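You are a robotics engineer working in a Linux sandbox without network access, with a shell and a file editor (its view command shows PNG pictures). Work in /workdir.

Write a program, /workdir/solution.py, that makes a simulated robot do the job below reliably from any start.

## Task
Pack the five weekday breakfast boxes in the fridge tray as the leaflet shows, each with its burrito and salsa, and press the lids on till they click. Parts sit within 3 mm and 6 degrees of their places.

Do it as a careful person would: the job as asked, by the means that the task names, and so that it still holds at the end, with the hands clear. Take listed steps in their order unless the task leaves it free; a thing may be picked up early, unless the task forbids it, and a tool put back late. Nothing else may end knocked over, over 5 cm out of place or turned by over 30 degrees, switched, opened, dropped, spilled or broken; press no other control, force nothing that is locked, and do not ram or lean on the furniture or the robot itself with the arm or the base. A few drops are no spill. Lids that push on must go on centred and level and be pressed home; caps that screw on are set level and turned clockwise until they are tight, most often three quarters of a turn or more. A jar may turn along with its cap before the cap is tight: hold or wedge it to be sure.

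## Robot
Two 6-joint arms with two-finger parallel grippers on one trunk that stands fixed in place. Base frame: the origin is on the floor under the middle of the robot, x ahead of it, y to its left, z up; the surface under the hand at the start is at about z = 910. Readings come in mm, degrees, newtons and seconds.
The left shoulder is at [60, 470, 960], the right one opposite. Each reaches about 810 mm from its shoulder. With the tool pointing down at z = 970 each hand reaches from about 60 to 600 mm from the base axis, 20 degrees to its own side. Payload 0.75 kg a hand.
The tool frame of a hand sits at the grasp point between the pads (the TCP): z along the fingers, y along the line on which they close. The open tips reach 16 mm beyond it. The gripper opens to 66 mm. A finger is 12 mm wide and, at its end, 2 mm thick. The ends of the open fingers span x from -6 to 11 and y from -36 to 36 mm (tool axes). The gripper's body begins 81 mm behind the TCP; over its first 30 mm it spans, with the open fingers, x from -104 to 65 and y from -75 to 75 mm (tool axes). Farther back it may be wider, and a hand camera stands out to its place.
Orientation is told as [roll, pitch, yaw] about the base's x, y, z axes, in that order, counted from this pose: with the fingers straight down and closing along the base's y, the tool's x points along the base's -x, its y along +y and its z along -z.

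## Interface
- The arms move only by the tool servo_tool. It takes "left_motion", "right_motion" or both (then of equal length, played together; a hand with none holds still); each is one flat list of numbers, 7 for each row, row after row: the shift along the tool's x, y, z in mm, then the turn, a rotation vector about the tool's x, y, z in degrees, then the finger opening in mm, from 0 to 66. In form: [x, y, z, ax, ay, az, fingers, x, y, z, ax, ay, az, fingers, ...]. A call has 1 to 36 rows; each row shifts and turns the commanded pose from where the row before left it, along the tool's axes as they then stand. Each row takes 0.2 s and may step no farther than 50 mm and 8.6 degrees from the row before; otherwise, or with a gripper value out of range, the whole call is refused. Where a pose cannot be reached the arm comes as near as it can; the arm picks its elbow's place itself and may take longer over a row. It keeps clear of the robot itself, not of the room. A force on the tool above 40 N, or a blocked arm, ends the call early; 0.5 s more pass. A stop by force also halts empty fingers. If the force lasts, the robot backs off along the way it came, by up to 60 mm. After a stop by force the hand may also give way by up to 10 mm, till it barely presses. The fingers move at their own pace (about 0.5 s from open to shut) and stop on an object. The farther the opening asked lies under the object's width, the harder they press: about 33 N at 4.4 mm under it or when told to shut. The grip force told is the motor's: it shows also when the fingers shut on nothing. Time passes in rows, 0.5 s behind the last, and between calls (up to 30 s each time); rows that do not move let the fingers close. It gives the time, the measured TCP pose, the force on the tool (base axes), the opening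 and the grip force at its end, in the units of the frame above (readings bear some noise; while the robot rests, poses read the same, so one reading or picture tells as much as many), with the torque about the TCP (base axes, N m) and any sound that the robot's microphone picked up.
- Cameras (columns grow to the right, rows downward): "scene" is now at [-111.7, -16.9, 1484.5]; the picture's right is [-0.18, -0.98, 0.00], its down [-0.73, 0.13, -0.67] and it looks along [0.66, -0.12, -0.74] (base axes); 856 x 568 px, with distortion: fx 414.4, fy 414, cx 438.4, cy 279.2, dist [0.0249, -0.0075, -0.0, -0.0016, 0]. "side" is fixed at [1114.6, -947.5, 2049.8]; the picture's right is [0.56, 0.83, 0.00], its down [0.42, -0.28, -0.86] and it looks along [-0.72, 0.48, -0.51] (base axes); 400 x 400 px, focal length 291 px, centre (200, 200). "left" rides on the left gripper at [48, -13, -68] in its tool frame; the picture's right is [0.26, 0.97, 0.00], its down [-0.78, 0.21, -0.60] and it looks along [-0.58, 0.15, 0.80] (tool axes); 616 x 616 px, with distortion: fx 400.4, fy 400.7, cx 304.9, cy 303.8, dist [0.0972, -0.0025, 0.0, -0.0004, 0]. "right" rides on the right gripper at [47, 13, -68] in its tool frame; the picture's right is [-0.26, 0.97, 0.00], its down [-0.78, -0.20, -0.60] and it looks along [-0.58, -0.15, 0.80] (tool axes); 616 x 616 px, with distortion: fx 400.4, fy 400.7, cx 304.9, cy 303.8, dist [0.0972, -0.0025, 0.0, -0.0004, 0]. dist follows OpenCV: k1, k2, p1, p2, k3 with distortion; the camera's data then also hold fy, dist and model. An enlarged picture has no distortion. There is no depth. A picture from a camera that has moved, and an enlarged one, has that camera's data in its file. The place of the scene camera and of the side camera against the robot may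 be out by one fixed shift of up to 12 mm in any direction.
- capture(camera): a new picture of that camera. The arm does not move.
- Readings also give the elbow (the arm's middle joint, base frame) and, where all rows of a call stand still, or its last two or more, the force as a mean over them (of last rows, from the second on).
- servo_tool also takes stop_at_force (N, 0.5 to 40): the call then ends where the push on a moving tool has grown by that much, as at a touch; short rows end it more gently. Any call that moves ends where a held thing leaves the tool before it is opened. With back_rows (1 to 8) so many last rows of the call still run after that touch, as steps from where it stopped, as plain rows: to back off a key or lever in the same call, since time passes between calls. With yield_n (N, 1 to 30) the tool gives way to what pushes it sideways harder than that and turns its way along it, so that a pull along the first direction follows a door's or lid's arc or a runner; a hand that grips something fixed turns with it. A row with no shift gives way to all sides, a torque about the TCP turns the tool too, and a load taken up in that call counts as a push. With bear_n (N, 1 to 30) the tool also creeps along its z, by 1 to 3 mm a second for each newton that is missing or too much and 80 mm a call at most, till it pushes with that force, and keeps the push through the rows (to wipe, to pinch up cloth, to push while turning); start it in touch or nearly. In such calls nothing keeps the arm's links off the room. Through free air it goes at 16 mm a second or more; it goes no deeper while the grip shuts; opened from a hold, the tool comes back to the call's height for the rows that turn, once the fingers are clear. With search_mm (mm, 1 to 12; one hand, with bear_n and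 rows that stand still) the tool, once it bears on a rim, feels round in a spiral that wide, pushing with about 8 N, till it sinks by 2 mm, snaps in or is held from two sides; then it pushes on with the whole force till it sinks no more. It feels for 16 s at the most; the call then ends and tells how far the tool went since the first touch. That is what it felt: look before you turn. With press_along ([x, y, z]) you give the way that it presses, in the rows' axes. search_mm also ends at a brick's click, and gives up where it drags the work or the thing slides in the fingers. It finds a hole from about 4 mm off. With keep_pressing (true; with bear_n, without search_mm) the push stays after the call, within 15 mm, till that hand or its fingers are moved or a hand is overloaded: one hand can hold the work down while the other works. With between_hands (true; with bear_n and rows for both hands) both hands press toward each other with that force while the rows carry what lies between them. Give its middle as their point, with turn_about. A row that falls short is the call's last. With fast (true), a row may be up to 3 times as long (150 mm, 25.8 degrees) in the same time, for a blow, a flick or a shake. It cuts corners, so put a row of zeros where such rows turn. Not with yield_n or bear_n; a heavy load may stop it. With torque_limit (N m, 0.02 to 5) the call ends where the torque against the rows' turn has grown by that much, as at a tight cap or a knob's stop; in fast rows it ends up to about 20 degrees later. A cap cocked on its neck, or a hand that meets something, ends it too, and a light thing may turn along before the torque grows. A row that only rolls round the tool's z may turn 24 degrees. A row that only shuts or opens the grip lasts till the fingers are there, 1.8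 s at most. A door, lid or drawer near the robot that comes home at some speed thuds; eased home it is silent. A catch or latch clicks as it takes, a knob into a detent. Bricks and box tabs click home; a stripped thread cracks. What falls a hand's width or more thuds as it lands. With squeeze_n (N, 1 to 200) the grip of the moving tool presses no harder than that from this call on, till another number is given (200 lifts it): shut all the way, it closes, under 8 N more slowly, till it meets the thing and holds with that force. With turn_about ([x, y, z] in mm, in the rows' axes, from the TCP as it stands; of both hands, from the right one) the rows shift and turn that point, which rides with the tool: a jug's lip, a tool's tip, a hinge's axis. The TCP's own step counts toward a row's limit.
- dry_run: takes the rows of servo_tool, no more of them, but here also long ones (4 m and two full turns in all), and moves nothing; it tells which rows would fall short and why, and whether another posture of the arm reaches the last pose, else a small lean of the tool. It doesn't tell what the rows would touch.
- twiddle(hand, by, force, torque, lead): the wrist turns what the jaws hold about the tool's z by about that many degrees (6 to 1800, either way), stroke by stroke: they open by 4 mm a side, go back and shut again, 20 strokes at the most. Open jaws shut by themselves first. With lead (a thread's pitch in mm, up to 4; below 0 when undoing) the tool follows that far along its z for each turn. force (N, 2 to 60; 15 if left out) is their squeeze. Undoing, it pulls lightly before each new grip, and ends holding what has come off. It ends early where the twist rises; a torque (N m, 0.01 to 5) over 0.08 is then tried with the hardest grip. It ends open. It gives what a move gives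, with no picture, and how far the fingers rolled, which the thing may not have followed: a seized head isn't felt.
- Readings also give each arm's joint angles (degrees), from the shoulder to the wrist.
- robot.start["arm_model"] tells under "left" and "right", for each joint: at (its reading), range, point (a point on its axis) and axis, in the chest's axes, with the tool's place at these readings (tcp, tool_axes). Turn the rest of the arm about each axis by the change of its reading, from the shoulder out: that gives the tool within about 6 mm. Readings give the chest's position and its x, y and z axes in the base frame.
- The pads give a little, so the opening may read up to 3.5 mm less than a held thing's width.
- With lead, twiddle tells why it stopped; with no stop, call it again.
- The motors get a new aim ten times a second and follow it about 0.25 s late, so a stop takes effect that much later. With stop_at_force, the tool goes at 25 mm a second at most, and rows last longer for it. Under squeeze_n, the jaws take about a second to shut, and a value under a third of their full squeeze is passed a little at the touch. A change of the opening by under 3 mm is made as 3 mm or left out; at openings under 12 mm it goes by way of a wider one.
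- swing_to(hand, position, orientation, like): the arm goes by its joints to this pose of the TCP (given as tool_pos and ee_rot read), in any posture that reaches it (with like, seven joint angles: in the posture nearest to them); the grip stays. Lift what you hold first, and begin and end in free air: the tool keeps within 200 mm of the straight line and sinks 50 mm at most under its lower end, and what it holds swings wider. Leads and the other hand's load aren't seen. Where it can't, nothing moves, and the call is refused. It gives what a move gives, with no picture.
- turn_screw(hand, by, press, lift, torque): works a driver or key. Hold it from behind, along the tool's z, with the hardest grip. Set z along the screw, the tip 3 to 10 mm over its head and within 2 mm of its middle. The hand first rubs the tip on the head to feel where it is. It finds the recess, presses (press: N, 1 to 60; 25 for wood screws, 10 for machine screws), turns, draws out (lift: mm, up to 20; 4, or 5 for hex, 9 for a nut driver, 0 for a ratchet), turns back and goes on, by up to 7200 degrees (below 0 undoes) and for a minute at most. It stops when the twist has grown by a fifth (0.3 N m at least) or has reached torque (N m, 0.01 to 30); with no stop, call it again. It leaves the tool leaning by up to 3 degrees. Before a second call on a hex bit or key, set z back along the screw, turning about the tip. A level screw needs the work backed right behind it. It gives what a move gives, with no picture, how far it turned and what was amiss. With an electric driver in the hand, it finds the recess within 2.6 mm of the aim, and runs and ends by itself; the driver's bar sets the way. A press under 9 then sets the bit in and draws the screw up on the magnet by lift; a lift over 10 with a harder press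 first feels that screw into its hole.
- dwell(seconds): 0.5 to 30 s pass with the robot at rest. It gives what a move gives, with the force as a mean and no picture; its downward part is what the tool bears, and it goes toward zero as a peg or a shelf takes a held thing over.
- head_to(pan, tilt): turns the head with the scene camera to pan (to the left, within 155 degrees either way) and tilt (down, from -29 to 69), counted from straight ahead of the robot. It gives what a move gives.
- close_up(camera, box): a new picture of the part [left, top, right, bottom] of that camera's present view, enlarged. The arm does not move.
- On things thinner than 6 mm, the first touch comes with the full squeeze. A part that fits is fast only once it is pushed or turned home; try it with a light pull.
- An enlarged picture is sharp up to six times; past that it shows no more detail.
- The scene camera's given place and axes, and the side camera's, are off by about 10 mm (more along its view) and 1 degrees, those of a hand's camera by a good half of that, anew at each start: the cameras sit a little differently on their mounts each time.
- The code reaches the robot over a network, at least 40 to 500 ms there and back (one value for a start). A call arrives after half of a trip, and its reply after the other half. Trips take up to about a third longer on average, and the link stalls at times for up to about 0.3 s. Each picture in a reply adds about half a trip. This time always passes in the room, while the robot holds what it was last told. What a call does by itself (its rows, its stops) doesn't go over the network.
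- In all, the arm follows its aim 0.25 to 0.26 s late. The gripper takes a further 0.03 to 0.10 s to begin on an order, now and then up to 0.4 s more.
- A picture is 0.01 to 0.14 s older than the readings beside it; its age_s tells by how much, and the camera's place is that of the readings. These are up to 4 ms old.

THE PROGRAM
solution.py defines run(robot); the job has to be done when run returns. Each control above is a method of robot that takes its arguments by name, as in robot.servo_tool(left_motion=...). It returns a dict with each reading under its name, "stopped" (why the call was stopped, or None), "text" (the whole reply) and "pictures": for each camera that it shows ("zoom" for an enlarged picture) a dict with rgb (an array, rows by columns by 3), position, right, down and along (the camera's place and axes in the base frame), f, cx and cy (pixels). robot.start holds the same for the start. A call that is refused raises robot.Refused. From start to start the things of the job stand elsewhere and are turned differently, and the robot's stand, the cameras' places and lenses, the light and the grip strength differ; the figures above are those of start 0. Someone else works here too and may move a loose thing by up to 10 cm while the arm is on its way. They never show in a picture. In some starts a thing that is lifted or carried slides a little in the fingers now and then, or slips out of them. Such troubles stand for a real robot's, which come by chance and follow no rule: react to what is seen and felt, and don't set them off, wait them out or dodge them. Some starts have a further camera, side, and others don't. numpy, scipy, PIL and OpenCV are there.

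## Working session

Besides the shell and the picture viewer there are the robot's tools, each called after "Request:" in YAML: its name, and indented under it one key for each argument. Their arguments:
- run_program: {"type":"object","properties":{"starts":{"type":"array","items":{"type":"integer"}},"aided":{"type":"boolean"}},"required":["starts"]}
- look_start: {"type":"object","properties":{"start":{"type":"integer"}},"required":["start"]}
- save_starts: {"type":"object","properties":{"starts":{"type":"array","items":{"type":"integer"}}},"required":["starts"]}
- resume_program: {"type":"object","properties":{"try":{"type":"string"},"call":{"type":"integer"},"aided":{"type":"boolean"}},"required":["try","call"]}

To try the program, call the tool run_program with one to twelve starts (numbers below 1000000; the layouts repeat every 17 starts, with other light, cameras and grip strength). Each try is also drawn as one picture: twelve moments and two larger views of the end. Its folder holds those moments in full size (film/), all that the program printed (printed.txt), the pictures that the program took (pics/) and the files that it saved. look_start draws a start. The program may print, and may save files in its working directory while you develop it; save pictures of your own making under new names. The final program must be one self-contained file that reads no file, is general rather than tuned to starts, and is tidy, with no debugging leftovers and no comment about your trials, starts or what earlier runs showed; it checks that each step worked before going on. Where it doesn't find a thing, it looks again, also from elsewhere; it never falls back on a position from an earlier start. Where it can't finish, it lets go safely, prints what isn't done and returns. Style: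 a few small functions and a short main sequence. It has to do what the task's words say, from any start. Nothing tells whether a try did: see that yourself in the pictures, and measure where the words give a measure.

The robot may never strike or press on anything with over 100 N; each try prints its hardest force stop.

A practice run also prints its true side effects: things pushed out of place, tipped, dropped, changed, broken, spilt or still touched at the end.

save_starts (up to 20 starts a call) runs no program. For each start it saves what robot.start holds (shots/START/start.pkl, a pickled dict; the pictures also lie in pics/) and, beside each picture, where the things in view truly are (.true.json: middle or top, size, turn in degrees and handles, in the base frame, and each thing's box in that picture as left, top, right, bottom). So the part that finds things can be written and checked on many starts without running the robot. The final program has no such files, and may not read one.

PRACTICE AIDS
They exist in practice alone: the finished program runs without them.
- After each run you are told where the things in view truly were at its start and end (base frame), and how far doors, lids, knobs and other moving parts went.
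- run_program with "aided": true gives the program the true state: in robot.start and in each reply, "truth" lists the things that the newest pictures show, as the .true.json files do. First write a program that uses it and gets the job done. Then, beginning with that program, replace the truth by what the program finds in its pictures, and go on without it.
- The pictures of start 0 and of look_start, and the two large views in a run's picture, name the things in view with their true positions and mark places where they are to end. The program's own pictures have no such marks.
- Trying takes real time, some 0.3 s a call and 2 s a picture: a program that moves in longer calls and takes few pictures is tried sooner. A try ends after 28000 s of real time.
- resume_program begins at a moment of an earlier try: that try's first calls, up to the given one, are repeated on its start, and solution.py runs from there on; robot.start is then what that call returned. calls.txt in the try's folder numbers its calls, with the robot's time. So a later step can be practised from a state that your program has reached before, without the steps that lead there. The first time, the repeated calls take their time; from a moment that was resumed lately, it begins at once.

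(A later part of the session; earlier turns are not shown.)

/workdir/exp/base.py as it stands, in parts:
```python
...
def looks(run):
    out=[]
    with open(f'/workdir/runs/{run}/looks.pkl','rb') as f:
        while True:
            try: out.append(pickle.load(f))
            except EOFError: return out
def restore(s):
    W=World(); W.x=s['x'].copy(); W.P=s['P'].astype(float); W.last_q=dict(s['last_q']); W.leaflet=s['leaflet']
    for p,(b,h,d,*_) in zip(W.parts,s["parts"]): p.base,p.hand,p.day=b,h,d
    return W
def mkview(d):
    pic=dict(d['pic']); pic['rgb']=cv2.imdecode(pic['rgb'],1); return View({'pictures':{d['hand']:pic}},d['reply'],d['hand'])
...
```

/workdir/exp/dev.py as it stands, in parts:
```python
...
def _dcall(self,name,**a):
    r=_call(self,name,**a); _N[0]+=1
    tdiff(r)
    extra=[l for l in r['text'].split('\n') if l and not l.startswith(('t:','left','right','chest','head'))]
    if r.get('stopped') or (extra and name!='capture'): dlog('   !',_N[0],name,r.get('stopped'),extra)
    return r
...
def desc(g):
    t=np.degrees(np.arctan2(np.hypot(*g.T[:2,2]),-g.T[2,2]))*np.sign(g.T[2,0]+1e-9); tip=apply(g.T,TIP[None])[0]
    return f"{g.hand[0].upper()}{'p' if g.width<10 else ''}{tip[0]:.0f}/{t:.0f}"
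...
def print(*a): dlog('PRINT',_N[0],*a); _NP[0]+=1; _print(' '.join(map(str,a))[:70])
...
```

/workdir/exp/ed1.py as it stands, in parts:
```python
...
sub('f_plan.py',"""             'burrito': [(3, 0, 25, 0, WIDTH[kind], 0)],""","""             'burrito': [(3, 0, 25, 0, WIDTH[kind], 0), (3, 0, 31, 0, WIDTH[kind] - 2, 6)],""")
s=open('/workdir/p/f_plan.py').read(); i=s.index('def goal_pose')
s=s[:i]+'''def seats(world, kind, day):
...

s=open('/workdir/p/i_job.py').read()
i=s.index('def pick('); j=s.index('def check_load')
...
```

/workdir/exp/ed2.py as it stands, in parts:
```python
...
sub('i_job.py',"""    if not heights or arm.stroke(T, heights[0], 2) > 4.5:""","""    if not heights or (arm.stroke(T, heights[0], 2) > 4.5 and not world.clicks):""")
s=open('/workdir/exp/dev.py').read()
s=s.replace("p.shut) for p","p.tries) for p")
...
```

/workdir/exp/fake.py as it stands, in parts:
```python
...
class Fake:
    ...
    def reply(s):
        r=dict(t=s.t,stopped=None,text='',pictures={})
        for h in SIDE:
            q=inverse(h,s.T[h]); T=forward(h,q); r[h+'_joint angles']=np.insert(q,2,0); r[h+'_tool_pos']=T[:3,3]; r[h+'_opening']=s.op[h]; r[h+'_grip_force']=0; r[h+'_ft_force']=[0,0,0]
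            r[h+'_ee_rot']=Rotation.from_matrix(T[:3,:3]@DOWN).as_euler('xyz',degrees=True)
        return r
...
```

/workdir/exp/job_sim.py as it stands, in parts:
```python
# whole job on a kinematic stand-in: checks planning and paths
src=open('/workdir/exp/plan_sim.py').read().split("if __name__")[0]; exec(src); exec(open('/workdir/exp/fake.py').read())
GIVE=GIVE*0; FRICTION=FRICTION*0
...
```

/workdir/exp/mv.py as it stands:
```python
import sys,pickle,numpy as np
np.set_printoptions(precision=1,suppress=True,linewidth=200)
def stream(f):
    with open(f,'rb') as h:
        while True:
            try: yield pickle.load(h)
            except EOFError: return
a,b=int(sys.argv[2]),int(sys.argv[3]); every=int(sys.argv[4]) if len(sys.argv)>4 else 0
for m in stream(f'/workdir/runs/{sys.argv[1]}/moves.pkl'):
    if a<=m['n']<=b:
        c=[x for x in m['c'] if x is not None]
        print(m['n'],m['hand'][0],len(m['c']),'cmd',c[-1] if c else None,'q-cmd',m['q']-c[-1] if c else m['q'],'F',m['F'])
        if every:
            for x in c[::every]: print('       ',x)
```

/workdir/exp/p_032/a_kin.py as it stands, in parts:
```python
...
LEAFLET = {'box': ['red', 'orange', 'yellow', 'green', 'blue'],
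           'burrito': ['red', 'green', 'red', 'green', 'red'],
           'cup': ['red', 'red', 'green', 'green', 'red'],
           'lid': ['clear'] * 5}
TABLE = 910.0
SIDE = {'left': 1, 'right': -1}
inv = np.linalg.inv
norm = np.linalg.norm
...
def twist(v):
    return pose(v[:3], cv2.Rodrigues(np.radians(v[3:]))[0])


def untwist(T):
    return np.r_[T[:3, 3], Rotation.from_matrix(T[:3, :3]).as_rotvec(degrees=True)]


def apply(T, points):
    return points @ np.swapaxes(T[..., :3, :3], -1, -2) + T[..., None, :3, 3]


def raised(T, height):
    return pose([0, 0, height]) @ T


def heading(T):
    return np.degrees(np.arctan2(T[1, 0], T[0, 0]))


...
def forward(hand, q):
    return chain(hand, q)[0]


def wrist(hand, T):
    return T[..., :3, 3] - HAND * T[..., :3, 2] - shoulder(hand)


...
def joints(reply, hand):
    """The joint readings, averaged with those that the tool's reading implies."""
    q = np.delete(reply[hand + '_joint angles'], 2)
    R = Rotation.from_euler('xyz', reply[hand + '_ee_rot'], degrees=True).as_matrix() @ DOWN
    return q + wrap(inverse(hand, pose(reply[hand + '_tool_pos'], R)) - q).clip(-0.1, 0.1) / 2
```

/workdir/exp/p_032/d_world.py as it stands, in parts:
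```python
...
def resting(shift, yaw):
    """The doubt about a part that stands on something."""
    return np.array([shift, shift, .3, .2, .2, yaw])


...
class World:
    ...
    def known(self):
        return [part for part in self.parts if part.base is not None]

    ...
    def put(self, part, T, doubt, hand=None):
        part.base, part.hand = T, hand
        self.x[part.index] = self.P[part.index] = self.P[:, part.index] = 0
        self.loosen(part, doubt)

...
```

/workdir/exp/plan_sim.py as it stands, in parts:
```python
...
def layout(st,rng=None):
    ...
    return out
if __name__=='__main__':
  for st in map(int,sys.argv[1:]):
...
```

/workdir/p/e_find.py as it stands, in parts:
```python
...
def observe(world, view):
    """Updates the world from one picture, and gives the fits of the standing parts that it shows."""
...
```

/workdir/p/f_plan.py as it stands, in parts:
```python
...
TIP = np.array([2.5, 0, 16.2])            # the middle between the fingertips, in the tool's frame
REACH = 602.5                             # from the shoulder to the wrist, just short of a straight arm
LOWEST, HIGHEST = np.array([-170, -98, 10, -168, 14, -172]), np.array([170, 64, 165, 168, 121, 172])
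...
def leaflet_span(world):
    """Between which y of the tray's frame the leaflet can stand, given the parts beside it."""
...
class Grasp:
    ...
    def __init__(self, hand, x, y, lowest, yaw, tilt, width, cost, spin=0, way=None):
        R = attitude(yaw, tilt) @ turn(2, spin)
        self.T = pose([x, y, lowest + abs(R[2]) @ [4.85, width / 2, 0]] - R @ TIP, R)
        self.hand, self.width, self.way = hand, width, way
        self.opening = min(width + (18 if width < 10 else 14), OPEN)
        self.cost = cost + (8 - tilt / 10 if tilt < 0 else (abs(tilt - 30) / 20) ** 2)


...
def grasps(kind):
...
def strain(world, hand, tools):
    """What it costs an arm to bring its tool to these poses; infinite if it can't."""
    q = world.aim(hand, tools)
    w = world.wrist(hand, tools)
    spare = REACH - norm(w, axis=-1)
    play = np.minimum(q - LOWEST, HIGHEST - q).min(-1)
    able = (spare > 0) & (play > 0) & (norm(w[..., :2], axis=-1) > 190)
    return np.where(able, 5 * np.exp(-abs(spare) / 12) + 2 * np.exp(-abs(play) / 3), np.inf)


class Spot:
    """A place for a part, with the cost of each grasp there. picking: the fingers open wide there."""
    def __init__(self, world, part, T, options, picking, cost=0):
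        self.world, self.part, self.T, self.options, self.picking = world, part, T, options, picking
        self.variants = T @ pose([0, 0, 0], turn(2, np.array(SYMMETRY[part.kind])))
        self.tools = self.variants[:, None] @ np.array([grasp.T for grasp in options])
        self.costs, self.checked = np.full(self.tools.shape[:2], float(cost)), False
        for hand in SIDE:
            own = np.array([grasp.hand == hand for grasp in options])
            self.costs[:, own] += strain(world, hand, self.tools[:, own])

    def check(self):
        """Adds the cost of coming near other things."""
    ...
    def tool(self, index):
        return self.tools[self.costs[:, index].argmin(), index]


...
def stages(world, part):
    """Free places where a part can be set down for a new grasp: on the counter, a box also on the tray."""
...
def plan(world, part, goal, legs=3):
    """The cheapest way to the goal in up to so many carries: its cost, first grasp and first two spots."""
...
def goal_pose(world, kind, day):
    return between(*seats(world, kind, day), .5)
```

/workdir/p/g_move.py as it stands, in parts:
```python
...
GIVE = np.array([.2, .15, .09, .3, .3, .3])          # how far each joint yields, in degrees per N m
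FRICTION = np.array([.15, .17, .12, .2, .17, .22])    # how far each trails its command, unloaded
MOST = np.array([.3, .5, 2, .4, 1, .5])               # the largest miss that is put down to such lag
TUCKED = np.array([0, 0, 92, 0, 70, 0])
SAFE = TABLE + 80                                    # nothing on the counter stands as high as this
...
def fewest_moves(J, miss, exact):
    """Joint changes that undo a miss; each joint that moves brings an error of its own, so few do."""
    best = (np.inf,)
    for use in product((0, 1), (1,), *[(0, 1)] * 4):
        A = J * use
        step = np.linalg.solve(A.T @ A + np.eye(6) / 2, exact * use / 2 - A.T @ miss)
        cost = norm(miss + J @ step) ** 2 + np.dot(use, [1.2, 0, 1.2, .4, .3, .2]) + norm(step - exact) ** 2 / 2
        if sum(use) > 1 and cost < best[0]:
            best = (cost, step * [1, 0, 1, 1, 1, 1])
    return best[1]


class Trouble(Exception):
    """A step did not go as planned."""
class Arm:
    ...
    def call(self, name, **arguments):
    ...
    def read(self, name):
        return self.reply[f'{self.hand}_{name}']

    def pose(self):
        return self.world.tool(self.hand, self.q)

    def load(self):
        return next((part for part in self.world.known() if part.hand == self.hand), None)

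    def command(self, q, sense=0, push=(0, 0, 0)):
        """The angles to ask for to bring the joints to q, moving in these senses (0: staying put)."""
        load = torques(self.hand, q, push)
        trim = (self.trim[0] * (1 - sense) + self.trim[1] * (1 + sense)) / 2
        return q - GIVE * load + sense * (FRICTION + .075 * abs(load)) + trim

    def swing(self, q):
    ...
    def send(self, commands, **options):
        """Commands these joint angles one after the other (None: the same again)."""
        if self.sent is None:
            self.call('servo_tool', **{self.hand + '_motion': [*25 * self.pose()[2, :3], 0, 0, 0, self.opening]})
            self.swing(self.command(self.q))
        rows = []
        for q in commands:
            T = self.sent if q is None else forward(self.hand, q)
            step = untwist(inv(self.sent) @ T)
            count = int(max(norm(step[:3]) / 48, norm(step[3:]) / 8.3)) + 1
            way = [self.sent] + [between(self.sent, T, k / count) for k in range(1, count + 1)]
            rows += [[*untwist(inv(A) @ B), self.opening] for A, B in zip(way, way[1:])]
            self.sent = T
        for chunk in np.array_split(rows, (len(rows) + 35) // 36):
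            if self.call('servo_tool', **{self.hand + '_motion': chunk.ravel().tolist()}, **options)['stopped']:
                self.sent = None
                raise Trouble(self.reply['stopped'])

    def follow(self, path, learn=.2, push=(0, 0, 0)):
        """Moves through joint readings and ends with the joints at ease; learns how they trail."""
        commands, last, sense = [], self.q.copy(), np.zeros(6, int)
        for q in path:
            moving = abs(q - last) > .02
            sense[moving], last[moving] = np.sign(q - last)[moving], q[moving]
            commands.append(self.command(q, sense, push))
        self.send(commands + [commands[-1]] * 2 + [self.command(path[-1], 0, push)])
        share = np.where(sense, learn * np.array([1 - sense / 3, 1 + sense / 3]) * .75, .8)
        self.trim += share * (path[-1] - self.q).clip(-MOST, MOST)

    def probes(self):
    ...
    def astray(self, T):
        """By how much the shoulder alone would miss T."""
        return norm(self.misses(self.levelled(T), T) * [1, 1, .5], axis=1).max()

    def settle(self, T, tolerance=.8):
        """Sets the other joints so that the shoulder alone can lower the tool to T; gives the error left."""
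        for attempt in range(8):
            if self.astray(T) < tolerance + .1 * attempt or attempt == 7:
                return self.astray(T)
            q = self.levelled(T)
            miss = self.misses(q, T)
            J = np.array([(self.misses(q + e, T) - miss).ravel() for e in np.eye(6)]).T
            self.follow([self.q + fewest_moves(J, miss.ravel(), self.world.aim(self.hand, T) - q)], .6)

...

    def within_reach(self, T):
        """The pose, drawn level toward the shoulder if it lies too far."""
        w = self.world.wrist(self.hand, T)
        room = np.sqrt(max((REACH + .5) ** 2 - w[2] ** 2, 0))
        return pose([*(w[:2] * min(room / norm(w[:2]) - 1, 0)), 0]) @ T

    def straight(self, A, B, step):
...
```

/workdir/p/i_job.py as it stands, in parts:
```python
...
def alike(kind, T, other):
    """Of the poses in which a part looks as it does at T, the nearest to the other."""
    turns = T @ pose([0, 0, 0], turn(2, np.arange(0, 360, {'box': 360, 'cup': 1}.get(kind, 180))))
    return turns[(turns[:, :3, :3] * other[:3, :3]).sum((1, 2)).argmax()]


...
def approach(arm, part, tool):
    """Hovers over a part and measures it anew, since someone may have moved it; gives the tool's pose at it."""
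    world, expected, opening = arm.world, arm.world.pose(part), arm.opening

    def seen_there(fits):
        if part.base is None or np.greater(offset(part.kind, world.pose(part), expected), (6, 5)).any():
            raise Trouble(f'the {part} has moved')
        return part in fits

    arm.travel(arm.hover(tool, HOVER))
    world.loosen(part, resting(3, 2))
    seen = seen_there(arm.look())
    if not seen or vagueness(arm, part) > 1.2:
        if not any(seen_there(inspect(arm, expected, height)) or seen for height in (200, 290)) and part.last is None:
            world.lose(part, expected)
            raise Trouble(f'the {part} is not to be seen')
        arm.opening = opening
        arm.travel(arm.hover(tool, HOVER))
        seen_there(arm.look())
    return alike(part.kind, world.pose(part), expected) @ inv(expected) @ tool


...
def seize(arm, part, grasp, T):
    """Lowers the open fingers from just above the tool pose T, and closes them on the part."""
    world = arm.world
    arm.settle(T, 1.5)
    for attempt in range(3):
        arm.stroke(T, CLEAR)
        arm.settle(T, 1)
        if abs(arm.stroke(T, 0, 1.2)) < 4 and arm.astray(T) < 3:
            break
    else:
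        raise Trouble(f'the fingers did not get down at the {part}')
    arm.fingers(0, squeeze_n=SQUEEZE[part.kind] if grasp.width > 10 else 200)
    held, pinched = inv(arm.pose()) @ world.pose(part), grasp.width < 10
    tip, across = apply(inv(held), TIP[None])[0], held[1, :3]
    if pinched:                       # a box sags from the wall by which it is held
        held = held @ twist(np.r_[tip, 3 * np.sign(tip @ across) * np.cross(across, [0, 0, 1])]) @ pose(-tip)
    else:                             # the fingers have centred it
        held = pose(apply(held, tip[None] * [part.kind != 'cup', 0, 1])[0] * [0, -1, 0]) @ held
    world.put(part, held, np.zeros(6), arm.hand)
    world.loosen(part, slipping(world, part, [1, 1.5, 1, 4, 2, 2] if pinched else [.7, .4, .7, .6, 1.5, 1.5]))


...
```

```bash
cd /workdir; cat > exp/est.py <<'E'
# estimate of a part before and after each look, against the truth
exec(open('/workdir/exp/base.py').read())
run,name=sys.argv[1:3]; a,b=map(int,sys.argv[3:5])
for d in looks(run):
    if a<=d['n']<=b:
        W=restore(d['world']); v=mkview(d); P=[p for p in W.parts if name in str(p)]
        def st(): return ' '.join('?' if p.base is None else str(np.r_[W.pose(p)[:3,3],Rotation.from_matrix(W.pose(p)[:3,:3]).as_euler('xyz',degrees=True)].round(1)) for p in P)
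        s0=st(); t0=W.tool(v.hand,v.q); f=observe(W,v); t1=W.tool(v.hand,v.q)
        print(d['n'],v.hand[0],s0,'->',st(),'tool',(t1-t0)[:3,3].round(1),'q3 %.0f'%v.q[2],' '.join('%s%s:%.2f/%d'%(p.hue[0],p.kind[:3],x.match,x.seen) for p,x in f.items()),'tray',W.tray.base is not None and W.pose(W.tray)[:3,3].round(1))
E
python3 exp/est.py 033_start65 "yellow box" 0 235; python3 exp/mv.py 033_start65 148 170
```

```text
2 l ? -> ? tool [ 4.6 -1.1 -1.5] q3 95  tray False
4 r ? -> ? tool [ 1.7 -1.8  4.4] q3 95  tray False
7 l ? -> ? tool [0.9 0.2 9. ] q3 53  tray [557.7 -66.8 909.9]
10 l ? -> ? tool [-1.8 -4.3 -0.4] q3 69 gtra:1.00/38 rbur:0.97/64 rbur:0.98/64 tray [554.6 -73.8 910. ]
13 l ? -> ? tool [ 0.3 -1.8  0.2] q3 96 gtra:1.00/53 rbox:1.00/81 gbox:1.00/73 rbur:1.00/26 gbur:1.00/66 rbur:1.00/66 tray [553.8 -76.7 910. ]
16 l ? -> [770.7 257.5 910.    0.   -0.1  20. ] tool [ 0.3 -1.4 -0. ] q3 69 gtra:1.00/45 rbox:1.00/106 gbox:1.00/106 bbox:1.00/106 gbur:0.97/63 rbur:1.00/66 tray [552.1 -78.6 910. ]
19 l [770.7 257.5 910.    0.   -0.1  20. ] -> [770.4 257.4 910.    0.1   0.   19.9] tool [-0.4 -0.5  0. ] q3 37 obox:1.00/106 ybox:1.00/95 bbox:1.00/56 tray [551.8 -78.7 910. ]
22 l [770.4 257.4 910.    0.1   0.   19.9] -> [770.7 257.4 910.    0.1   0.1  19.9] tool [ 0.6  0.4 -0.1] q3 70 rbox:1.00/84 gbox:1.00/42 bbox:1.00/69 tray [552.2 -78.9 910. ]
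25 l [770.7 257.4 910.    0.1   0.1  19.9] -> [770.8 258.2 910.    0.1   0.1  20. ] tool [-0.2  0.3 -0.3] q3 101 rbox:1.00/36 gbox:1.00/82 bbox:1.00/31 tray [552.8 -78.3 910. ]
28 r [770.8 258.2 910.    0.1   0.1  20. ] -> [769.9 258.2 910.    0.1   0.1  19.9] tool [ 0.2 -0.6 -3.4] q3 55 gtra:0.99/282 obox:0.95/20 rbur:0.98/64 gbur:0.91/43 rbur:0.98/60 tray [551.1 -77.9 910.1]
31 r [769.9 258.2 910.    0.1   0.1  19.9] -> [771.  260.3 910.    0.1   0.1  20.1] tool [2.6 1.5 0.5] q3 69 gtra:0.99/72 rbur:1.00/64 gbur:1.00/64 rbur:1.00/66 gbur:1.00/21 rbur:1.00/44 tray [553.9 -77.  910.2]
34 r [771.  260.3 910.    0.1   0.1  20.1] -> [771.  261.5 910.    0.1   0.1  20.2] tool [0.5 0.6 0.6] q3 96 gtra:0.99/131 rbur:1.00/33 gbur:1.00/64 rbur:1.00/52 rcup:1.00/43 rcup:1.00/48 gcup:1.00/40 gcup:1.00/48 tray [554.1 -75.9 910.2]
37 r [771.  261.5 910.    0.1   0.1  20.2] -> [770.8 261.3 910.    0.1   0.1  20.2] tool [ 0.3 -0.3 -0.3] q3 69 gtra:1.00/203 gbur:0.97/66 rbur:1.00/41 rcup:1.00/48 rcup:1.00/20 gcup:1.00/48 gcup:0.85/48 rcup:1.00/48 tray [553.8 -76.  909.9]
40 r [770.8 261.3 910.    0.1   0.1  20.2] -> [770.8 261.3 910.    0.1   0.1  20.2] tool [ 0.1 -0.3 -1. ] q3 38 gtra:0.75/61 clid:1.00/51 clid:1.00/48 tray [553.8 -76.  909.9]
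43 r [770.8 261.3 910.    0.1   0.1  20.2] -> [770.7 261.1 910.    0.1   0.1  20.1] tool [-0.3  0.6  0.4] q3 70 gtra:0.98/47 rcup:1.00/48 clid:1.00/88 clid:0.97/96 clid:0.99/75 tray [553.7 -76.2 909.9]
46 r [770.7 261.1 910.    0.1   0.1  20.1] -> [770.8 261.2 910.    0.1   0.1  20.1] tool [-0.  -0.1  1.2] q3 102 rcup:1.00/38 rcup:1.00/40 gcup:1.00/48 gcup:0.97/40 clid:0.87/76 clid:0.97/96 tray [553.7 -76.1 909.9]
49 l [770.8 261.2 910.    0.1   0.1  20.1] -> [771.2 260.5 910.    0.1   0.1  20.1] tool [-0.4  0.3 -0.2] q3 44 obox:1.00/61 bbox:1.00/95 tray [553.9 -76.6 909.9]
58 l [771.2 260.5 910.    0.1   0.1  20.1] -> [771.2 260.5 910.    0.1   0.1  20.1] tool [ 0. -0.  0.] q3 44  tray [553.9 -76.6 909.9]
61 l [771.2 260.5 910.    0.1   0.1  20.1] -> [771.2 260.5 910.    0.1   0.1  20.1] tool [-0.4  0.5  0. ] q3 49  tray [553.9 -76.6 909.9]
64 l [771.2 260.5 910.    0.1   0.1  20.1] -> [771.4 260.5 910.    0.1   0.   20.1] tool [0.5 0.5 0.3] q3 50 gtra:0.87/23 tray [553.9 -76.7 909.8]
70 l [771.4 260.5 910.    0.1   0.   20.1] -> [771.3 260.5 910.    0.1   0.   20.1] tool [-0.3  0.   0.1] q3 49 gtra:0.96/156 bbox:1.00/106 tray [553.8 -76.6 909.8]
75 r [771.3 260.5 910.    0.1   0.   20.1] -> [771.3 260.5 910.    0.1   0.   20.1] tool [-0.6  0.7 -0.6] q3 39 gtra:0.97/113 bbox:1.00/71 tray [553.9 -76.6 909.8]
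88 r [771.3 260.5 910.    0.1   0.   20.1] -> [771.3 260.5 910.    0.1   0.   20.1] tool [ 0.1 -0.  -0.1] q3 38 gtra:1.00/53 tray [553.9 -76.6 909.9]
91 r [771.3 260.5 910.    0.1   0.   20.1] -> [771.3 260.5 910.    0.1   0.   20.1] tool [-0.  -0.7  0.5] q3 105 gtra:1.00/34 tray [553.8 -76.6 909.8]
94 r [771.3 260.5 910.    0.1   0.   20.1] -> [771.3 260.4 910.    0.1   0.   20.1] tool [0.1 0.1 0.1] q3 105 gtra:0.95/37 tray [553.8 -76.6 909.7]
100 r [771.3 260.4 910.    0.1   0.   20.1] -> [771.5 260.3 910.    0.1   0.   20.1] tool [-0.   0.2 -0.5] q3 105 gtra:1.00/159 bbox:1.00/84 rcup:1.00/36 clid:0.90/21 tray [554.  -76.7 909.6]
105 l [771.5 260.3 910.    0.1   0.   20.1] -> [771.5 260.3 910.    0.1   0.   20.1] tool [-0.2  0.8 -0.4] q3 97 rbox:1.00/41 gbox:1.00/64 rbur:1.00/31 tray [554.  -76.7 909.6]
110 l [771.5 260.3 910.    0.1   0.   20.1] -> [771.5 260.3 910.    0.1   0.   20.1] tool [-0.1  0.  -0. ] q3 97 rbur:0.97/34 tray [554.  -76.7 909.6]
113 l [771.5 260.3 910.    0.1   0.   20.1] -> [771.5 260.3 910.    0.1   0.   20.1] tool [-0.1  0.5  0.1] q3 51  tray [554.  -76.7 909.6]
116 l [771.5 260.3 910.    0.1   0.   20.1] -> [771.5 260.3 910.    0.1   0.   20.1] tool [ 0.1 -0.1  0. ] q3 50 gtra:0.77/43 tray [554.  -76.7 909.6]
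121 l [771.5 260.3 910.    0.1   0.   20.1] -> [771.5 260.4 910.    0.1   0.   20.1] tool [0.1 0.3 0.1] q3 50 gtra:0.91/170 gbox:0.99/91 tray [554.  -76.7 909.7]
126 r [771.5 260.4 910.    0.1   0.   20.1] -> [771.5 260.4 910.    0.1   0.   20.1] tool [-0.1  0.6  0.3] q3 50 gtra:0.99/106 gbox:1.00/75 tray [554.  -76.7 909.6]
131 r [771.5 260.4 910.    0.1   0.   20.1] -> [771.5 260.4 910.    0.1   0.   20.1] tool [-0.  -0.  -0.1] q3 51 gtra:0.97/34 tray [554.  -76.7 909.6]
134 r [771.5 260.4 910.    0.1   0.   20.1] -> [771.5 260.4 910.    0.1   0.   20.1] tool [-0.5 -0.1 -0. ] q3 88  tray [554.  -76.7 909.6]
140 r [771.5 260.4 910.    0.1   0.   20.1] -> [771.5 260.4 910.    0.1   0.   20.1] tool [0.1 0.1 0.1] q3 88 gtra:0.71/28 tray [554.  -76.7 909.6]
146 r [771.5 260.4 910.    0.1   0.   20.1] -> [771.5 260.3 910.    0.1   0.   20.1] tool [-0.3 -0.  -0.1] q3 88 gtra:1.00/136 gbox:1.00/98 tray [553.9 -76.7 909.6]
150 l [771.5 260.3 910.    0.1   0.   20.1] -> [777.6 258.  910.6  -0.1   0.2  19.5] tool [ 0.6  1.2 -2.9] q3 22 obox:1.00/22 ybox:1.00/39 tray [553.9 -76.8 909.5]
155 l [777.6 258.  910.6  -0.1   0.2  19.5] -> [770.2 260.  910.7  -0.1   0.2  20. ] tool [-0.6 -1.7  2.6] q3 49 gtra:0.87/54 obox:1.00/90 ybox:0.98/55 tray [553.9 -76.8 909.4]
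158 l [770.2 260.  910.7  -0.1   0.2  20. ] -> [771.9 258.9 910.7  -0.2   0.3  19.7] tool [-2.4  1.3 -0.8] q3 25 obox:1.00/34 ybox:1.00/40 tray [553.9 -76.8 909.4]
175 l ? -> ? tool [ 1.8  0.5 -0.1] q3 47  tray [553.9 -76.8 909.4]
178 l ? -> ? tool [ 0.3 -0.6  0.1] q3 54 gtra:0.94/68 rbox:1.00/27 tray [553.9 -76.8 909.5]
181 l ? -> ? tool [-0.2  0.1  0.2] q3 56 obox:1.00/106 tray [553.9 -76.8 909.5]
184 l ? -> [768.2 259.8 909.7   0.1   0.3  19.5] tool [-0.3  0.2  0.5] q3 41 obox:1.00/22 tray [553.9 -76.8 909.5]
187 l [768.2 259.8 909.7   0.1   0.3  19.5] -> [769.5 258.3 909.8  -0.    0.4  19.4] tool [-1.9  0.7 -1.1] q3 23 obox:1.00/35 ybox:1.00/39 tray [554.  -76.8 909.5]
231 l [769.5 258.3 909.8  -0.    0.4  19.4] -> [754.3 260.5 909.8  -0.1   0.3  17.5] tool [ 1.6 -0.3  0.6] q3 47 gtra:0.81/74 obox:1.00/86 ybox:1.00/57 tray [554.  -76.8 909.5]
234 l [754.3 260.5 909.8  -0.1   0.3  17.5] -> [759.1 259.5 910.1  -0.1   0.3  17.2] tool [ 0.6  0.6 -1. ] q3 22 obox:0.95/43 ybox:1.00/41 tray [554.  -76.8 909.5]
149 l 20 cmd [  8.8  55.   23.2  40.5  77.2 115.1] q-cmd [ 0.   2.5 -1.2 -0.2  0.3  0. ] F [11.1, -1.0, -0.1]
151 l 2 cmd None q-cmd [  8.8  56.7  24.4  40.3  76.9 114.5] F [2.4, -0.7, 1.2]
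152 l 10 cmd [  8.8  50.7  24.2  40.5  76.7 114.5] q-cmd [ 0.   0.7  2.  -0.1 -0.5 -0.5] F [4.1, -0.1, 1.1]
153 l 9 cmd [  8.8  45.8  24.6  40.5  76.5 114.2] q-cmd [ 0.   0.9  1.2 -0.2 -0.3 -0.2] F [6.5, -1.0, 1.3]
154 l 11 cmd [ 15.6  29.7  47.9  25.6  53.8 148.5] q-cmd [-0.   1.3  0.9 -0.3 -0.   0.3] F [-2.3, -0.3, -3.1]
157 l 11 cmd [  8.8  54.1  24.6  40.7  76.6 114.9] q-cmd [-0.1  1.7 -0.  -0.3  0.1  0.1] F [8.8, -0.9, 1.0]
159 l 4 cmd [  8.7  54.1  12.   40.   82.3 118.7] q-cmd [ 0.  -0.1  1.4 -0.5 -0.7 -0.4] F [-3.0, -0.3, 0.0]
160 l 4 cmd [  8.7  52.9  11.   40.4  81.9 119. ] q-cmd [ 0.   1.9  1.3 -0.1 -0.1 -0.3] F [1.7, -0.6, -2.6]
161 l 17 cmd [  8.7  62.6  11.2  40.5  82.  118.9] q-cmd [-0.  -0.3  2.1  0.1 -0.9 -0.9] F [-2.4, 0.1, 1.0]
162 l 4 cmd [  8.7  60.7  11.4  40.2  81.9 119.2] q-cmd [-0.   0.4  1.5 -0.1 -0.3  0.1] F [-2.9, 0.9, 1.7]
163 l 4 cmd [  8.7  59.8  11.3  40.2  81.6 119. ] q-cmd [ 0.   1.1  1.4 -0.1  0.  -0.2] F [-1.3, 0.3, -0.2]
164 l 4 cmd [  8.7  59.8  11.2  40.2  81.5 119.2] q-cmd [ 0.   2.4  0.2 -0.2  0.  -0.2] F [1.1, -0.5, -2.9]
165 l 10 cmd [  8.7  64.9  11.   40.2  81.7 119.2] q-cmd [-0.  -0.6  2.1 -0.4 -0.9 -0.5] F [-0.4, 0.0, 1.0]
166 l 5 cmd [  8.7  64.2  11.3  40.2  81.5 119.1] q-cmd [-0.   0.6  2.8 -0.2 -0.6 -0.8] F [2.3, -0.3, -0.6]
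167 l 4 cmd [  8.7  63.9  11.5  40.2  81.5 119.1] q-cmd [-0.  -0.3  2.7 -0.1 -1.  -0.7] F [-3.7, 1.5, 0.6]
168 l 6 cmd [  8.7  64.1  11.6  40.2  81.5 119.1] q-cmd [ 0.   0.4  3.6 -0.  -1.4 -0.9] F [-1.0, 0.6, -1.3]
169 l 2 cmd None q-cmd [  8.7  63.6  14.5  39.9  80.5 118.4] F [-3.5, 0.2, 0.8]
```

```bash
cd /workdir; grep -n -A14 "^PICK 156" runs/033_start65/log.txt | cut -c1-200; grep -h "fingers.* 0 ->" runs/03[23]*/log.txt | awk '{print $5}' | sort -n | uniq -c | head -30; python3 - <<'E'
exec(open('/workdir/exp/base.py').read())
for g in grasps('box'):
    if g.width<10 and g.hand=='left':
        tip=apply(g.T,TIP[None])[0]; t=np.degrees(np.arctan2(np.hypot(*g.T[:2,2]),-g.T[2,2]))
        if abs(tip[0]+81)<1 and 40<t<52: print(tip,round(t),g.T[:3,2],g.cost,g.opening)
E
```

```text
127:PICK 156 yellow box (770,260,911,20) Lp-81/46
128-  look 158 l t=418 obox:1.00/34 ybox:1.00/40
129-   settle 160 1.4 n 2 d=605
130-   settle 164 1.0 n 3 d=605
131-   ~ 166 box[759, 264, 926][-3, -1, 0]
132-   stroke 168 0 2.7 n 4 [ 1.   0.5  0.   1.1  0.  -0. ] F [-1.0, 0.6, -1.3]
133-   fingers 169 0 -> 0.0 25.8 1.5s
134-TROUBLE in pick the fingers missed the yellow box
135-PRINT 169 Trying again: the fingers missed the yellow box
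136-RECOVER 169 
137-   fingers 171 6.0 -> 6.0 0.0 1.6s
138-INSPECT 173 [692.1 245.5]
139-  look 175 l t=455  LOST orange box
140-ADVANCE 175
141-SEEK 175 orange box [623.6 274.2]
      2 0.0
      1 1.7
      2 1.8
      6 1.9
      5 2.0
      5 2.1
     11 2.2
      5 2.3
      1 2.4
      1 39.9
     36 40.0
     32 40.1
     17 40.2
     31 40.3
      7 41.0
      5 41.1
     16 41.2
     10 41.3
     33 41.4
     15 41.5
     21 41.6
      3 41.7
      1 41.8
      3 42.8
      2 42.9
      1 43.2
      1 54.0
      4 54.3
      9 54.4
     16 54.5
[-81.     0.    23.18] 41 [ 0.    0.66 -0.75] 5.3025 21
[-81.     0.    23.18] 41 [ 0.   -0.66 -0.75] 5.3025 21
[-81.    10.    23.18] 41 [ 0.    0.66 -0.75] 5.3025 21
[-81.    10.    23.49] 46 [ 0.    0.72 -0.69] 5.640000000000001 21
[-81.    10.    23.77] 51 [ 0.    0.78 -0.63] 6.1025 21
[-81.   -10.    23.18] 41 [ 0.   -0.66 -0.75] 5.3025 21
[-81.   -10.    23.49] 46 [ 0.   -0.72 -0.69] 5.640000000000001 21
[-81.   -10.    23.77] 51 [ 0.   -0.78 -0.63] 6.1025 21
[-81.     0.    29.18] 41 [ 0.    0.66 -0.75] 6.8025 21
[-81.     0.    29.49] 46 [ 0.    0.72 -0.69] 7.140000000000001 21
[-81.     0.    29.77] 51 [ 0.    0.78 -0.63] 7.6025 21
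[-81.     0.    29.18] 41 [ 0.   -0.66 -0.75] 6.8025 21
[-81.     0.    29.49] 46 [ 0.   -0.72 -0.69] 7.140000000000001 21
[-81.     0.    29.77] 51 [ 0.   -0.78 -0.63] 7.6025 21
```

```bash
cd /workdir; python3 - <<'E'
def sub(f,a,b):
    s=open(f).read(); assert s.count(a)==1,(f,a,s.count(a)); open(f,'w').write(s.replace(a,b))
sub('p/g_move.py',"TUCKED = np","ENDS = np.array([(-174, -103, 14, -174, -104, -174.5), (174, 69, 177, 174, 124.8, 174.5)])     # of the joints\nTUCKED = np")
sub('p/g_move.py',"        return q - GIVE * load + sense * (FRICTION + .075 * abs(load)) + trim\n","        return (q - GIVE * load + sense * (FRICTION + .075 * abs(load)) + trim).clip(*ENDS)\n")
sub('p/g_move.py','''            if self.call('servo_tool', **{self.hand + '_motion': chunk.ravel().tolist()}, **options)['stopped']:
                self.sent = None
                raise Trouble(self.reply['stopped'])
''','''            reply = self.call('servo_tool', **{self.hand + '_motion': chunk.ravel().tolist()}, **options)
            if reply['stopped'] or 'out of reach' in reply['text']:
                self.sent = None
                raise Trouble(reply['stopped'] or f'the {self.hand} arm fell short')
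''')
sub('p/g_move.py',"        self.trim += share * (path[-1] - self.q).clip(-MOST, MOST)\n","        self.trim = (self.trim + share * (path[-1] - self.q).clip(-MOST, MOST)).clip(-1.5 * MOST, 1.5 * MOST)\n")
sub('p/g_move.py',"            best = (cost, step * [1, 0, 1, 1, 1, 1])","            best = (cost, step * [1, abs(step[1]) > .4, 1, 1, 1, 1])")
sub('p/g_move.py','''        for attempt in range(8):
            if self.astray(T) < tolerance + .1 * attempt or attempt == 7:
                return self.astray(T)
''','''        for attempt in range(8):
            error = self.astray(T)
            if error > 40:
                raise Trouble(f'the {self.hand} hand is far off its way')
            if error < tolerance + .1 * attempt or attempt == 7:
                return error
''')
sub('p/g_move.py','''    def within_reach(self, T):
        """The pose, drawn level toward the shoulder if it lies too far."""
        w = self.world.wrist(self.hand, T)
        room = np.sqrt(max((REACH + .5) ** 2 - w[2] ** 2, 0))
        return pose([*(w[:2] * min(room / norm(w[:2]) - 1, 0)), 0]) @ T
''','''    def within_reach(self, T, most=np.inf):
        """The pose, drawn level toward the shoulder if it lies too far, though by no more than most."""
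        w = self.world.wrist(self.hand, T)
        short = max(norm(w[:2]) - np.sqrt(max((REACH + .5) ** 2 - w[2] ** 2, 0)), 0)
        if short > most:
            raise Trouble(f'the {self.hand} arm does not reach far enough')
        return pose([*(-short * w[:2] / norm(w[:2])), 0]) @ T
''')
# planner
sub('p/f_plan.py',"    return np.where(able, 5 * np.exp(-abs(spare) / 12) + 2 * np.exp(-abs(play) / 3), np.inf)",
 "    cost = 16 * np.exp(-abs(spare) / 7) + 3 * np.exp(-abs(spare) / 20) + 2 * np.exp(-abs(play) / 3)\n    return np.where(able, cost, np.inf)")
sub('p/f_plan.py','''        self.tools = self.variants[:, None] @ np.array([grasp.T for grasp in options])
''','''        self.tools = self.variants[:, None] @ np.array([grasp.T if picking else inv(grasp.sag) @ grasp.T for grasp in options])
''')
sub('p/f_plan.py','''            self.costs[:, own] += strain(world, hand, self.tools[:, own])
''','''            liftable = world.aim(hand, raised(self.tools[:, own], 100))[..., 4] < HIGHEST[4] + 2
            self.costs[:, own] += np.where(liftable, strain(world, hand, self.tools[:, own]), np.inf)
''')
sub('p/f_plan.py','''        self.T = pose([x, y, lowest + abs(R[2]) @ [4.85, width / 2, 0]] - R @ TIP, R)
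''','''        tip = np.array([x, y, lowest + abs(R[2]) @ [4.85, width / 2, 0]])
        self.T = pose(tip - R @ TIP, R)
        droop = 3 * (0 < width < 10) * np.sign(tip @ R[:, 1])      # a box sags from a wall that is pinched
        self.sag = twist(np.r_[tip, droop * np.cross(R[:, 1], [0, 0, 1])]) @ pose(-tip)
''')
sub('p/i_job.py','''    held, pinched = inv(arm.pose()) @ world.pose(part), grasp.width < 10
    tip, across = apply(inv(held), TIP[None])[0], held[1, :3]
    if pinched:                       # a box sags from the wall by which it is held
        held = held @ twist(np.r_[tip, 3 * np.sign(tip @ across) * np.cross(across, [0, 0, 1])]) @ pose(-tip)
    else:                             # the fingers have centred it
        held = pose(apply(held, tip[None] * [part.kind != 'cup', 0, 1])[0] * [0, -1, 0]) @ held
''','''    held, pinched = inv(arm.pose()) @ world.pose(part) @ grasp.sag, grasp.width < 10
    if not pinched:                   # the fingers have centred it
        middle = apply(inv(held), TIP[None]) * [part.kind != 'cup', 0, 1]
        held = pose(apply(held, middle)[0] * [0, -1, 0]) @ held
''')
sub('p/i_job.py',"    return alike(part.kind, world.pose(part), expected) @ inv(expected) @ tool\n","    return arm.within_reach(alike(part.kind, world.pose(part), expected) @ inv(expected) @ tool, 3)\n")
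sub('p/i_job.py','''    world = arm.world

    def aim():
        return alike(part.kind, target(), tool @ world.pose(part)) @ inv(world.pose(part))

    level = target()[2, 3] - TABLE
    capping, packing = level > 20, 1 < level < 12
''','''    world = arm.world
    level = target()[2, 3] - TABLE
    capping, packing = level > 20, 1 < level < 12

    def aim():
        T = alike(part.kind, target(), tool @ world.pose(part)) @ inv(world.pose(part))
        return arm.within_reach(T, .7 if capping or packing else 8)

''')
sub('exp/dev.py',"""    if r.get('stopped') or""","""    extra=[l for l in extra if not l.startswith('stops so far')]+[l for l in r['text'].split('\\n') if 'out of reach' in l]
    if r.get('stopped') or""")
E
cat > exp/far.py <<'E'
# reach margin of the first grasp of the far box, with and without its neighbours
src=open('/workdir/exp/plan_sim.py').read().split("if __name__")[0]; exec(src)
for st in range(17):
    if st==11: continue
    out=[]
    for gone in (('blue','green'),('blue','green','orange'),('blue','green','orange','red')):
      for shift in (8,):
        W=layout(st); W.leaflet=leaflet_span(W)
        for p in W.known(): p.base=pose([shift,0,0])@p.base
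        for p in W.known():
            if p.kind=='box' and p.hue in gone: d=LEAFLET['box'].index(p.hue); W.put(p,goal_pose(W,'box',d),resting(1,1)); p.day=d
        y=[p for p in W.known() if p.kind=='box' and p.hue=='yellow'][0]
        c,g,s,sp=plan(W,y,goal_pose(W,'box',2))
        if c==np.inf: out.append('   none'+' '*24); continue
        T=s.tool(s.options.index(g)); out.append('%-10s z%.0f c%3.0f spare %3.0f |'%(desc(g,0),apply(g.T,TIP[None])[0,2],c,REACH-norm(W.wrist(g.hand,T))))
    print('%2d'%st,W.pose(y)[:2,3].round(),'%4.0f'%heading(W.pose(y)),*out,flush=True)
E
python3 exp/far.py
```

```text
 0 [742. 276.]   99 Lp81/41    z23 c 27 spare  41 | Lp81/41    z23 c 35 spare  41 | Lp81/41    z23 c 37 spare  41 |
 1 [782. 304.]    2 Lp-56/41   z25 c 21 spare  44 | Lp-56/41   z25 c 21 spare  44 | Lp-56/41   z25 c 21 spare  44 |
 2 [792. 241.]   32    none                         Lp-81/51   z30 c 31 spare   4 | Lp-81/55   z30 c 54 spare  12 |
 3 [775. 273.]   35 Lp-81/51   z30 c 23 spare  30 | Lp-81/51   z30 c 20 spare  30 | Lp-81/41   z23 c 30 spare   7 |
 4 [791. 203.]  172 L60/51     z22 c 24 spare  37 | L60/51     z22 c 32 spare  37 | L60/51     z22 c 35 spare  37 |
 5 [781. 273.] -136 Lp81/41    z23 c 44 spare   5 | Lp81/51    z24 c 34 spare  23 | Lp81/51    z24 c 36 spare  23 |
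 6 [765. 251.]  169 L60/46     z21 c 23 spare  66 | L45/46     z21 c 31 spare  52 | L45/46     z21 c 47 spare  52 |
 7 [781. 282.]  -39 L-60/41    z21 c 34 spare  21 | L-60/46    z21 c 33 spare  35 |    none                        
 8 [798. 382.]  119 Lp81/41    z23 c 36 spare   7 | Lp81/51    z24 c 29 spare  25 | Lp81/51    z24 c 29 spare  25 |
 9 [736. 295.] -130 Lp81/35    z23 c 37 spare  33 | Lp81/41    z23 c 37 spare  52 |    none                        
10 [722. 256.]   98 Lp81/41    z23 c 27 spare  54 | Lp81/41    z23 c 34 spare  54 | Lp81/41    z23 c 37 spare  54 |
12 [769. 362.] -156 Lp56/51    z26 c 32 spare  69 | Lp81/51    z24 c 29 spare  22 | Lp81/51    z24 c 29 spare  22 |
13 [803. 429.]  103 Lp81/46    z29 c 38 spare  17 | Lp81/51    z24 c 29 spare  23 | Lp81/51    z24 c 29 spare  23 |
14 [770. 264.]   20 Lp-81/46   z29 c 34 spare   2 | Lp-81/51   z30 c 24 spare  11 | Lp-56/51   z26 c 40 spare  40 |
15 [820. 255.]  -77    none                            none                            none                        
16 [751. 245.]  -31 L-60/35    z21 c 30 spare  36 | L-30/46    z21 c 30 spare  43 | L-30/46    z21 c 33 spare  43 |
```

```bash
cd /workdir; cat > exp/far2.py <<'E'
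src=open('/workdir/exp/plan_sim.py').read().split("if __name__")[0]; exec(src)
for st,gone in ((15,('blue','green')),(15,('blue','green','orange')),(2,('blue','green')),(7,('blue','green','orange','red')),(9,('blue','green','orange','red'))):
        W=layout(st); W.leaflet=leaflet_span(W)
        for p in W.known(): p.base=pose([8,0,0])@p.base
        for p in W.known():
            if p.kind=='box' and p.hue in gone: d=LEAFLET['box'].index(p.hue); W.put(p,goal_pose(W,'box',d),resting(1,1)); p.day=d
        y=[p for p in W.known() if p.kind=='box' and p.hue=='yellow'][0]; G=grasps('box')
        s=Spot(W,y,W.pose(y),G,True); c0=s.costs.min(0).copy(); s.check(); e=Spot(W,y,goal_pose(W,'box',2),G,False).check()
        sp=np.array([REACH-norm(W.wrist(g.hand,s.tools[0,i])) for i,g in enumerate(G)])
        print(st,gone,W.leaflet,'start:',[(desc(G[i],0),round(apply(G[i].T,TIP[None])[0,2]),round(sp[i]),round(c0[i],1),round(s.costs[0,i],1)) for i in np.argsort(-sp)[:6]])
        print('    end:',[(desc(G[i],0),round(e.costs[0,i],1)) for i in np.argsort(e.costs[0])[:8]], len(stages(W,y)))
E
python3 exp/far2.py
```

```text
15 ('blue', 'green') (-260, np.float64(241.08048174599915)) start: [('Lp-81/55', 30, -1, np.float64(inf), np.float64(inf)), ('Lp-81/55', 24, -8, np.float64(inf), np.float64(inf)), ('Lp-81/51', 30, -11, np.float64(inf), np.float64(inf)), ('Lp-81/51', 24, -18, np.float64(inf), np.float64(inf)), ('Lp-81/46', 29, -24, np.float64(inf), np.float64(inf)), ('Lp-81/46', 23, -31, np.float64(inf), np.float64(inf))]
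    end: [('Rp-81/35', np.float64(0.1)), ('Rp-81/35', np.float64(0.1)), ('Rp-56/35', np.float64(0.1)), ('Rp-81/35', np.float64(0.1)), ('Rp-56/28', np.float64(0.1)), ('Rp-81/41', np.float64(0.1)), ('Rp-56/-28', np.float64(0.1)), ('R-60/35', np.float64(0.1))] 64
15 ('blue', 'green', 'orange') (-260, np.float64(241.08048174599915)) start: [('Lp-81/55', 30, -1, np.float64(inf), np.float64(inf)), ('Lp-81/55', 24, -8, np.float64(inf), np.float64(inf)), ('Lp-81/51', 30, -11, np.float64(inf), np.float64(inf)), ('Lp-81/51', 24, -18, np.float64(inf), np.float64(inf)), ('Lp-81/46', 29, -24, np.float64(inf), np.float64(inf)), ('Lp-81/46', 23, -31, np.float64(inf), np.float64(inf))]
    end: [('Rp-81/35', np.float64(0.1)), ('Rp-81/35', np.float64(0.1)), ('Rp-56/35', np.float64(0.1)), ('Rp-81/35', np.float64(0.1)), ('Rp-56/28', np.float64(0.1)), ('Rp-81/41', np.float64(0.1)), ('Rp-56/-28', np.float64(0.1)), ('R-60/35', np.float64(0.1))] 64
2 ('blue', 'green') (-260, np.float64(246.22556876388887)) start: [('Lp-81/55', 30, 12, np.float64(4.6), np.float64(inf)), ('Lp-81/55', 24, 6, np.float64(9.1), np.float64(inf)), ('Lp-81/51', 30, 4, np.float64(12.0), np.float64(inf)), ('Lp-81/51', 24, -2, np.float64(inf), np.float64(inf)), ('Lp-81/46', 29, -7, np.float64(inf), np.float64(inf)), ('Lp-81/46', 23, -13, np.float64(inf), np.float64(inf))]
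    end: [('Rp-81/35', np.float64(0.0)), ('Rp-81/35', np.float64(0.0)), ('Rp-56/28', np.float64(0.1)), ('Rp-81/35', np.float64(0.1)), ('Rp-56/-28', np.float64(0.1)), ('Rp-56/35', np.float64(0.1)), ('Rp-81/41', np.float64(0.1)), ('R-60/35', np.float64(0.1))] 52
7 ('blue', 'green', 'orange', 'red') (-260, 260) start: [('Lp-56/55', 26, 68, np.float64(0.1), np.float64(2.8)), ('Lp-56/51', 26, 59, np.float64(0.2), np.float64(0.2)), ('L-60/55', 22, 57, np.float64(0.2), np.float64(inf)), ('L-60/51', 22, 48, np.float64(0.3), np.float64(0.4)), ('Lp-56/46', 25, 45, np.float64(0.3), np.float64(0.3)), ('L-45/55', 22, 45, np.float64(0.3), np.float64(inf))]
    end: [('Rp-81/35', np.float64(0.0)), ('Rp-81/35', np.float64(0.0)), ('Rp-81/35', np.float64(0.1)), ('Rp-56/28', np.float64(0.1)), ('Rp-56/-28', np.float64(0.1)), ('Rp-56/35', np.float64(0.1)), ('Rp-81/41', np.float64(0.1)), ('Rp-81/-28', np.float64(0.1))] 144
9 ('blue', 'green', 'orange', 'red') (-260, 260) start: [('Lp81/55', 30, 90, np.float64(0.1), np.float64(0.4)), ('Lp81/55', 24, 82, np.float64(0.1), np.float64(inf)), ('Lp81/51', 30, 79, np.float64(0.1), np.float64(0.1)), ('Lp81/51', 24, 72, np.float64(0.1), np.float64(0.1)), ('Lp81/46', 29, 65, np.float64(0.1), np.float64(0.1)), ('Lp81/46', 23, 58, np.float64(0.2), np.float64(0.2))]
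    end: [('Rp-81/35', np.float64(0.1)), ('Rp-81/35', np.float64(0.1)), ('Rp-56/35', np.float64(0.1)), ('Rp-56/28', np.float64(0.1)), ('Rp-81/35', np.float64(0.1)), ('Rp-81/41', np.float64(0.1)), ('Rp-56/-28', np.float64(0.1)), ('R-60/35', np.float64(0.1))] 144
```

```bash
cd /workdir; cat > exp/creep.py <<'E'
exec(open('/workdir/exp/base.py').read())
def stream(f):
    with open(f,'rb') as h:
        while True:
            try: yield pickle.load(h)
            except EOFError: return
for run in sys.argv[1:]:
    D={h:[] for h in SIDE}
    for d in stream(f'/workdir/runs/{run}/looks.pkl'):
        p=d['pic']; C=pose(np.array(p['position']),np.array([p['right'],p['down'],p['along']]).T); q=joints(d['reply'],d['hand'])
        D[d['hand']].append((d['n'],q[2],inv(forward(d['hand'],q))@C))
    if run==sys.argv[1]: print({k:v for k,v in p.items() if k!='rgb'})
    for h in SIDE:
        M=np.median([m for _,_,m in D[h]],0); E=np.array([untwist(inv(M)@m) for _,_,m in D[h]]); e=norm(E[:,:3],axis=1)
        print(run,h,len(e),'med %.2f p90 %.2f'%(np.median(e),np.percentile(e,90)),'rot p90 %.2f'%np.percentile(norm(E[:,3:],axis=1),90),[(D[h][i][0],round(D[h][i][1]),round(e[i],1)) for i in np.argsort(-e)[:7]])
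E
python3 exp/creep.py 033_start65 033_start61 033_start52 033_start66 | sed 's/np.float64//g'
```

```text
{'position': array([ 553.1,  105.9, 1195.4]), 'right': array([-0.15, -0.98,  0.17]), 'down': array([-0.98,  0.12, -0.17]), 'along': array([ 0.15, -0.19, -0.97]), 'f': 400.4, 'cx': 304.9, 'cy': 303.8, 'fy': 400.7, 'dist': array([ 0.1, -0. ,  0. , -0. ,  0. ]), 'model': 'radial', 'age_s': 0.051}
033_start65 left 87 med 0.38 p90 0.72 rot p90 0.18 [(150, 22, (2.9)), (260, 56, (2.7)), (572, 38, (1.4)), (155, 49, (1.2)), (234, 22, (1.1)), (285, 53, (1.0)), (457, 46, (0.8))]
033_start65 right 93 med 0.43 p90 0.72 rot p90 0.15 [(667, 76, (0.8)), (753, 73, (0.8)), (442, 87, (0.8)), (351, 67, (0.8)), (700, 104, (0.8)), (445, 115, (0.8)), (126, 50, (0.8))]
033_start61 left 55 med 0.64 p90 1.25 rot p90 0.12 [(108, 90, (1.3)), (840, 94, (1.3)), (336, 103, (1.3)), (245, 108, (1.3)), (59, 45, (1.3)), (94, 103, (1.3)), (111, 55, (1.2))]
033_start61 right 110 med 0.40 p90 0.74 rot p90 0.12 [(736, 41, (2.6)), (766, 41, (1.6)), (788, 67, (1.5)), (773, 41, (1.5)), (795, 67, (1.1)), (747, 41, (0.9)), (40, 37, (0.9))]
033_start52 left 69 med 0.44 p90 0.74 rot p90 0.13 [(257, 52, (1.7)), (386, 59, (1.0)), (72, 53, (0.8)), (123, 40, (0.8)), (174, 67, (0.8)), (184, 69, (0.8)), (115, 143, (0.7))]
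033_start52 right 80 med 0.48 p90 0.82 rot p90 0.13 [(28, 54, (1.9)), (664, 38, (1.1)), (527, 102, (1.0)), (498, 30, (1.0)), (519, 41, (0.9)), (692, 65, (0.9)), (579, 105, (0.8))]
033_start66 left 63 med 0.58 p90 0.94 rot p90 0.11 [(183, 129, (1.2)), (181, 37, (1.2)), (188, 129, (1.1)), (417, 82, (1.0)), (194, 129, (1.0)), (56, 48, (0.9)), (22, 71, (0.9))]
033_start66 right 87 med 0.41 p90 0.66 rot p90 0.09 [(724, 41, (1.0)), (666, 92, (1.0)), (719, 41, (0.8)), (672, 93, (0.8)), (348, 59, (0.7)), (600, 86, (0.7)), (584, 44, (0.7))]
```

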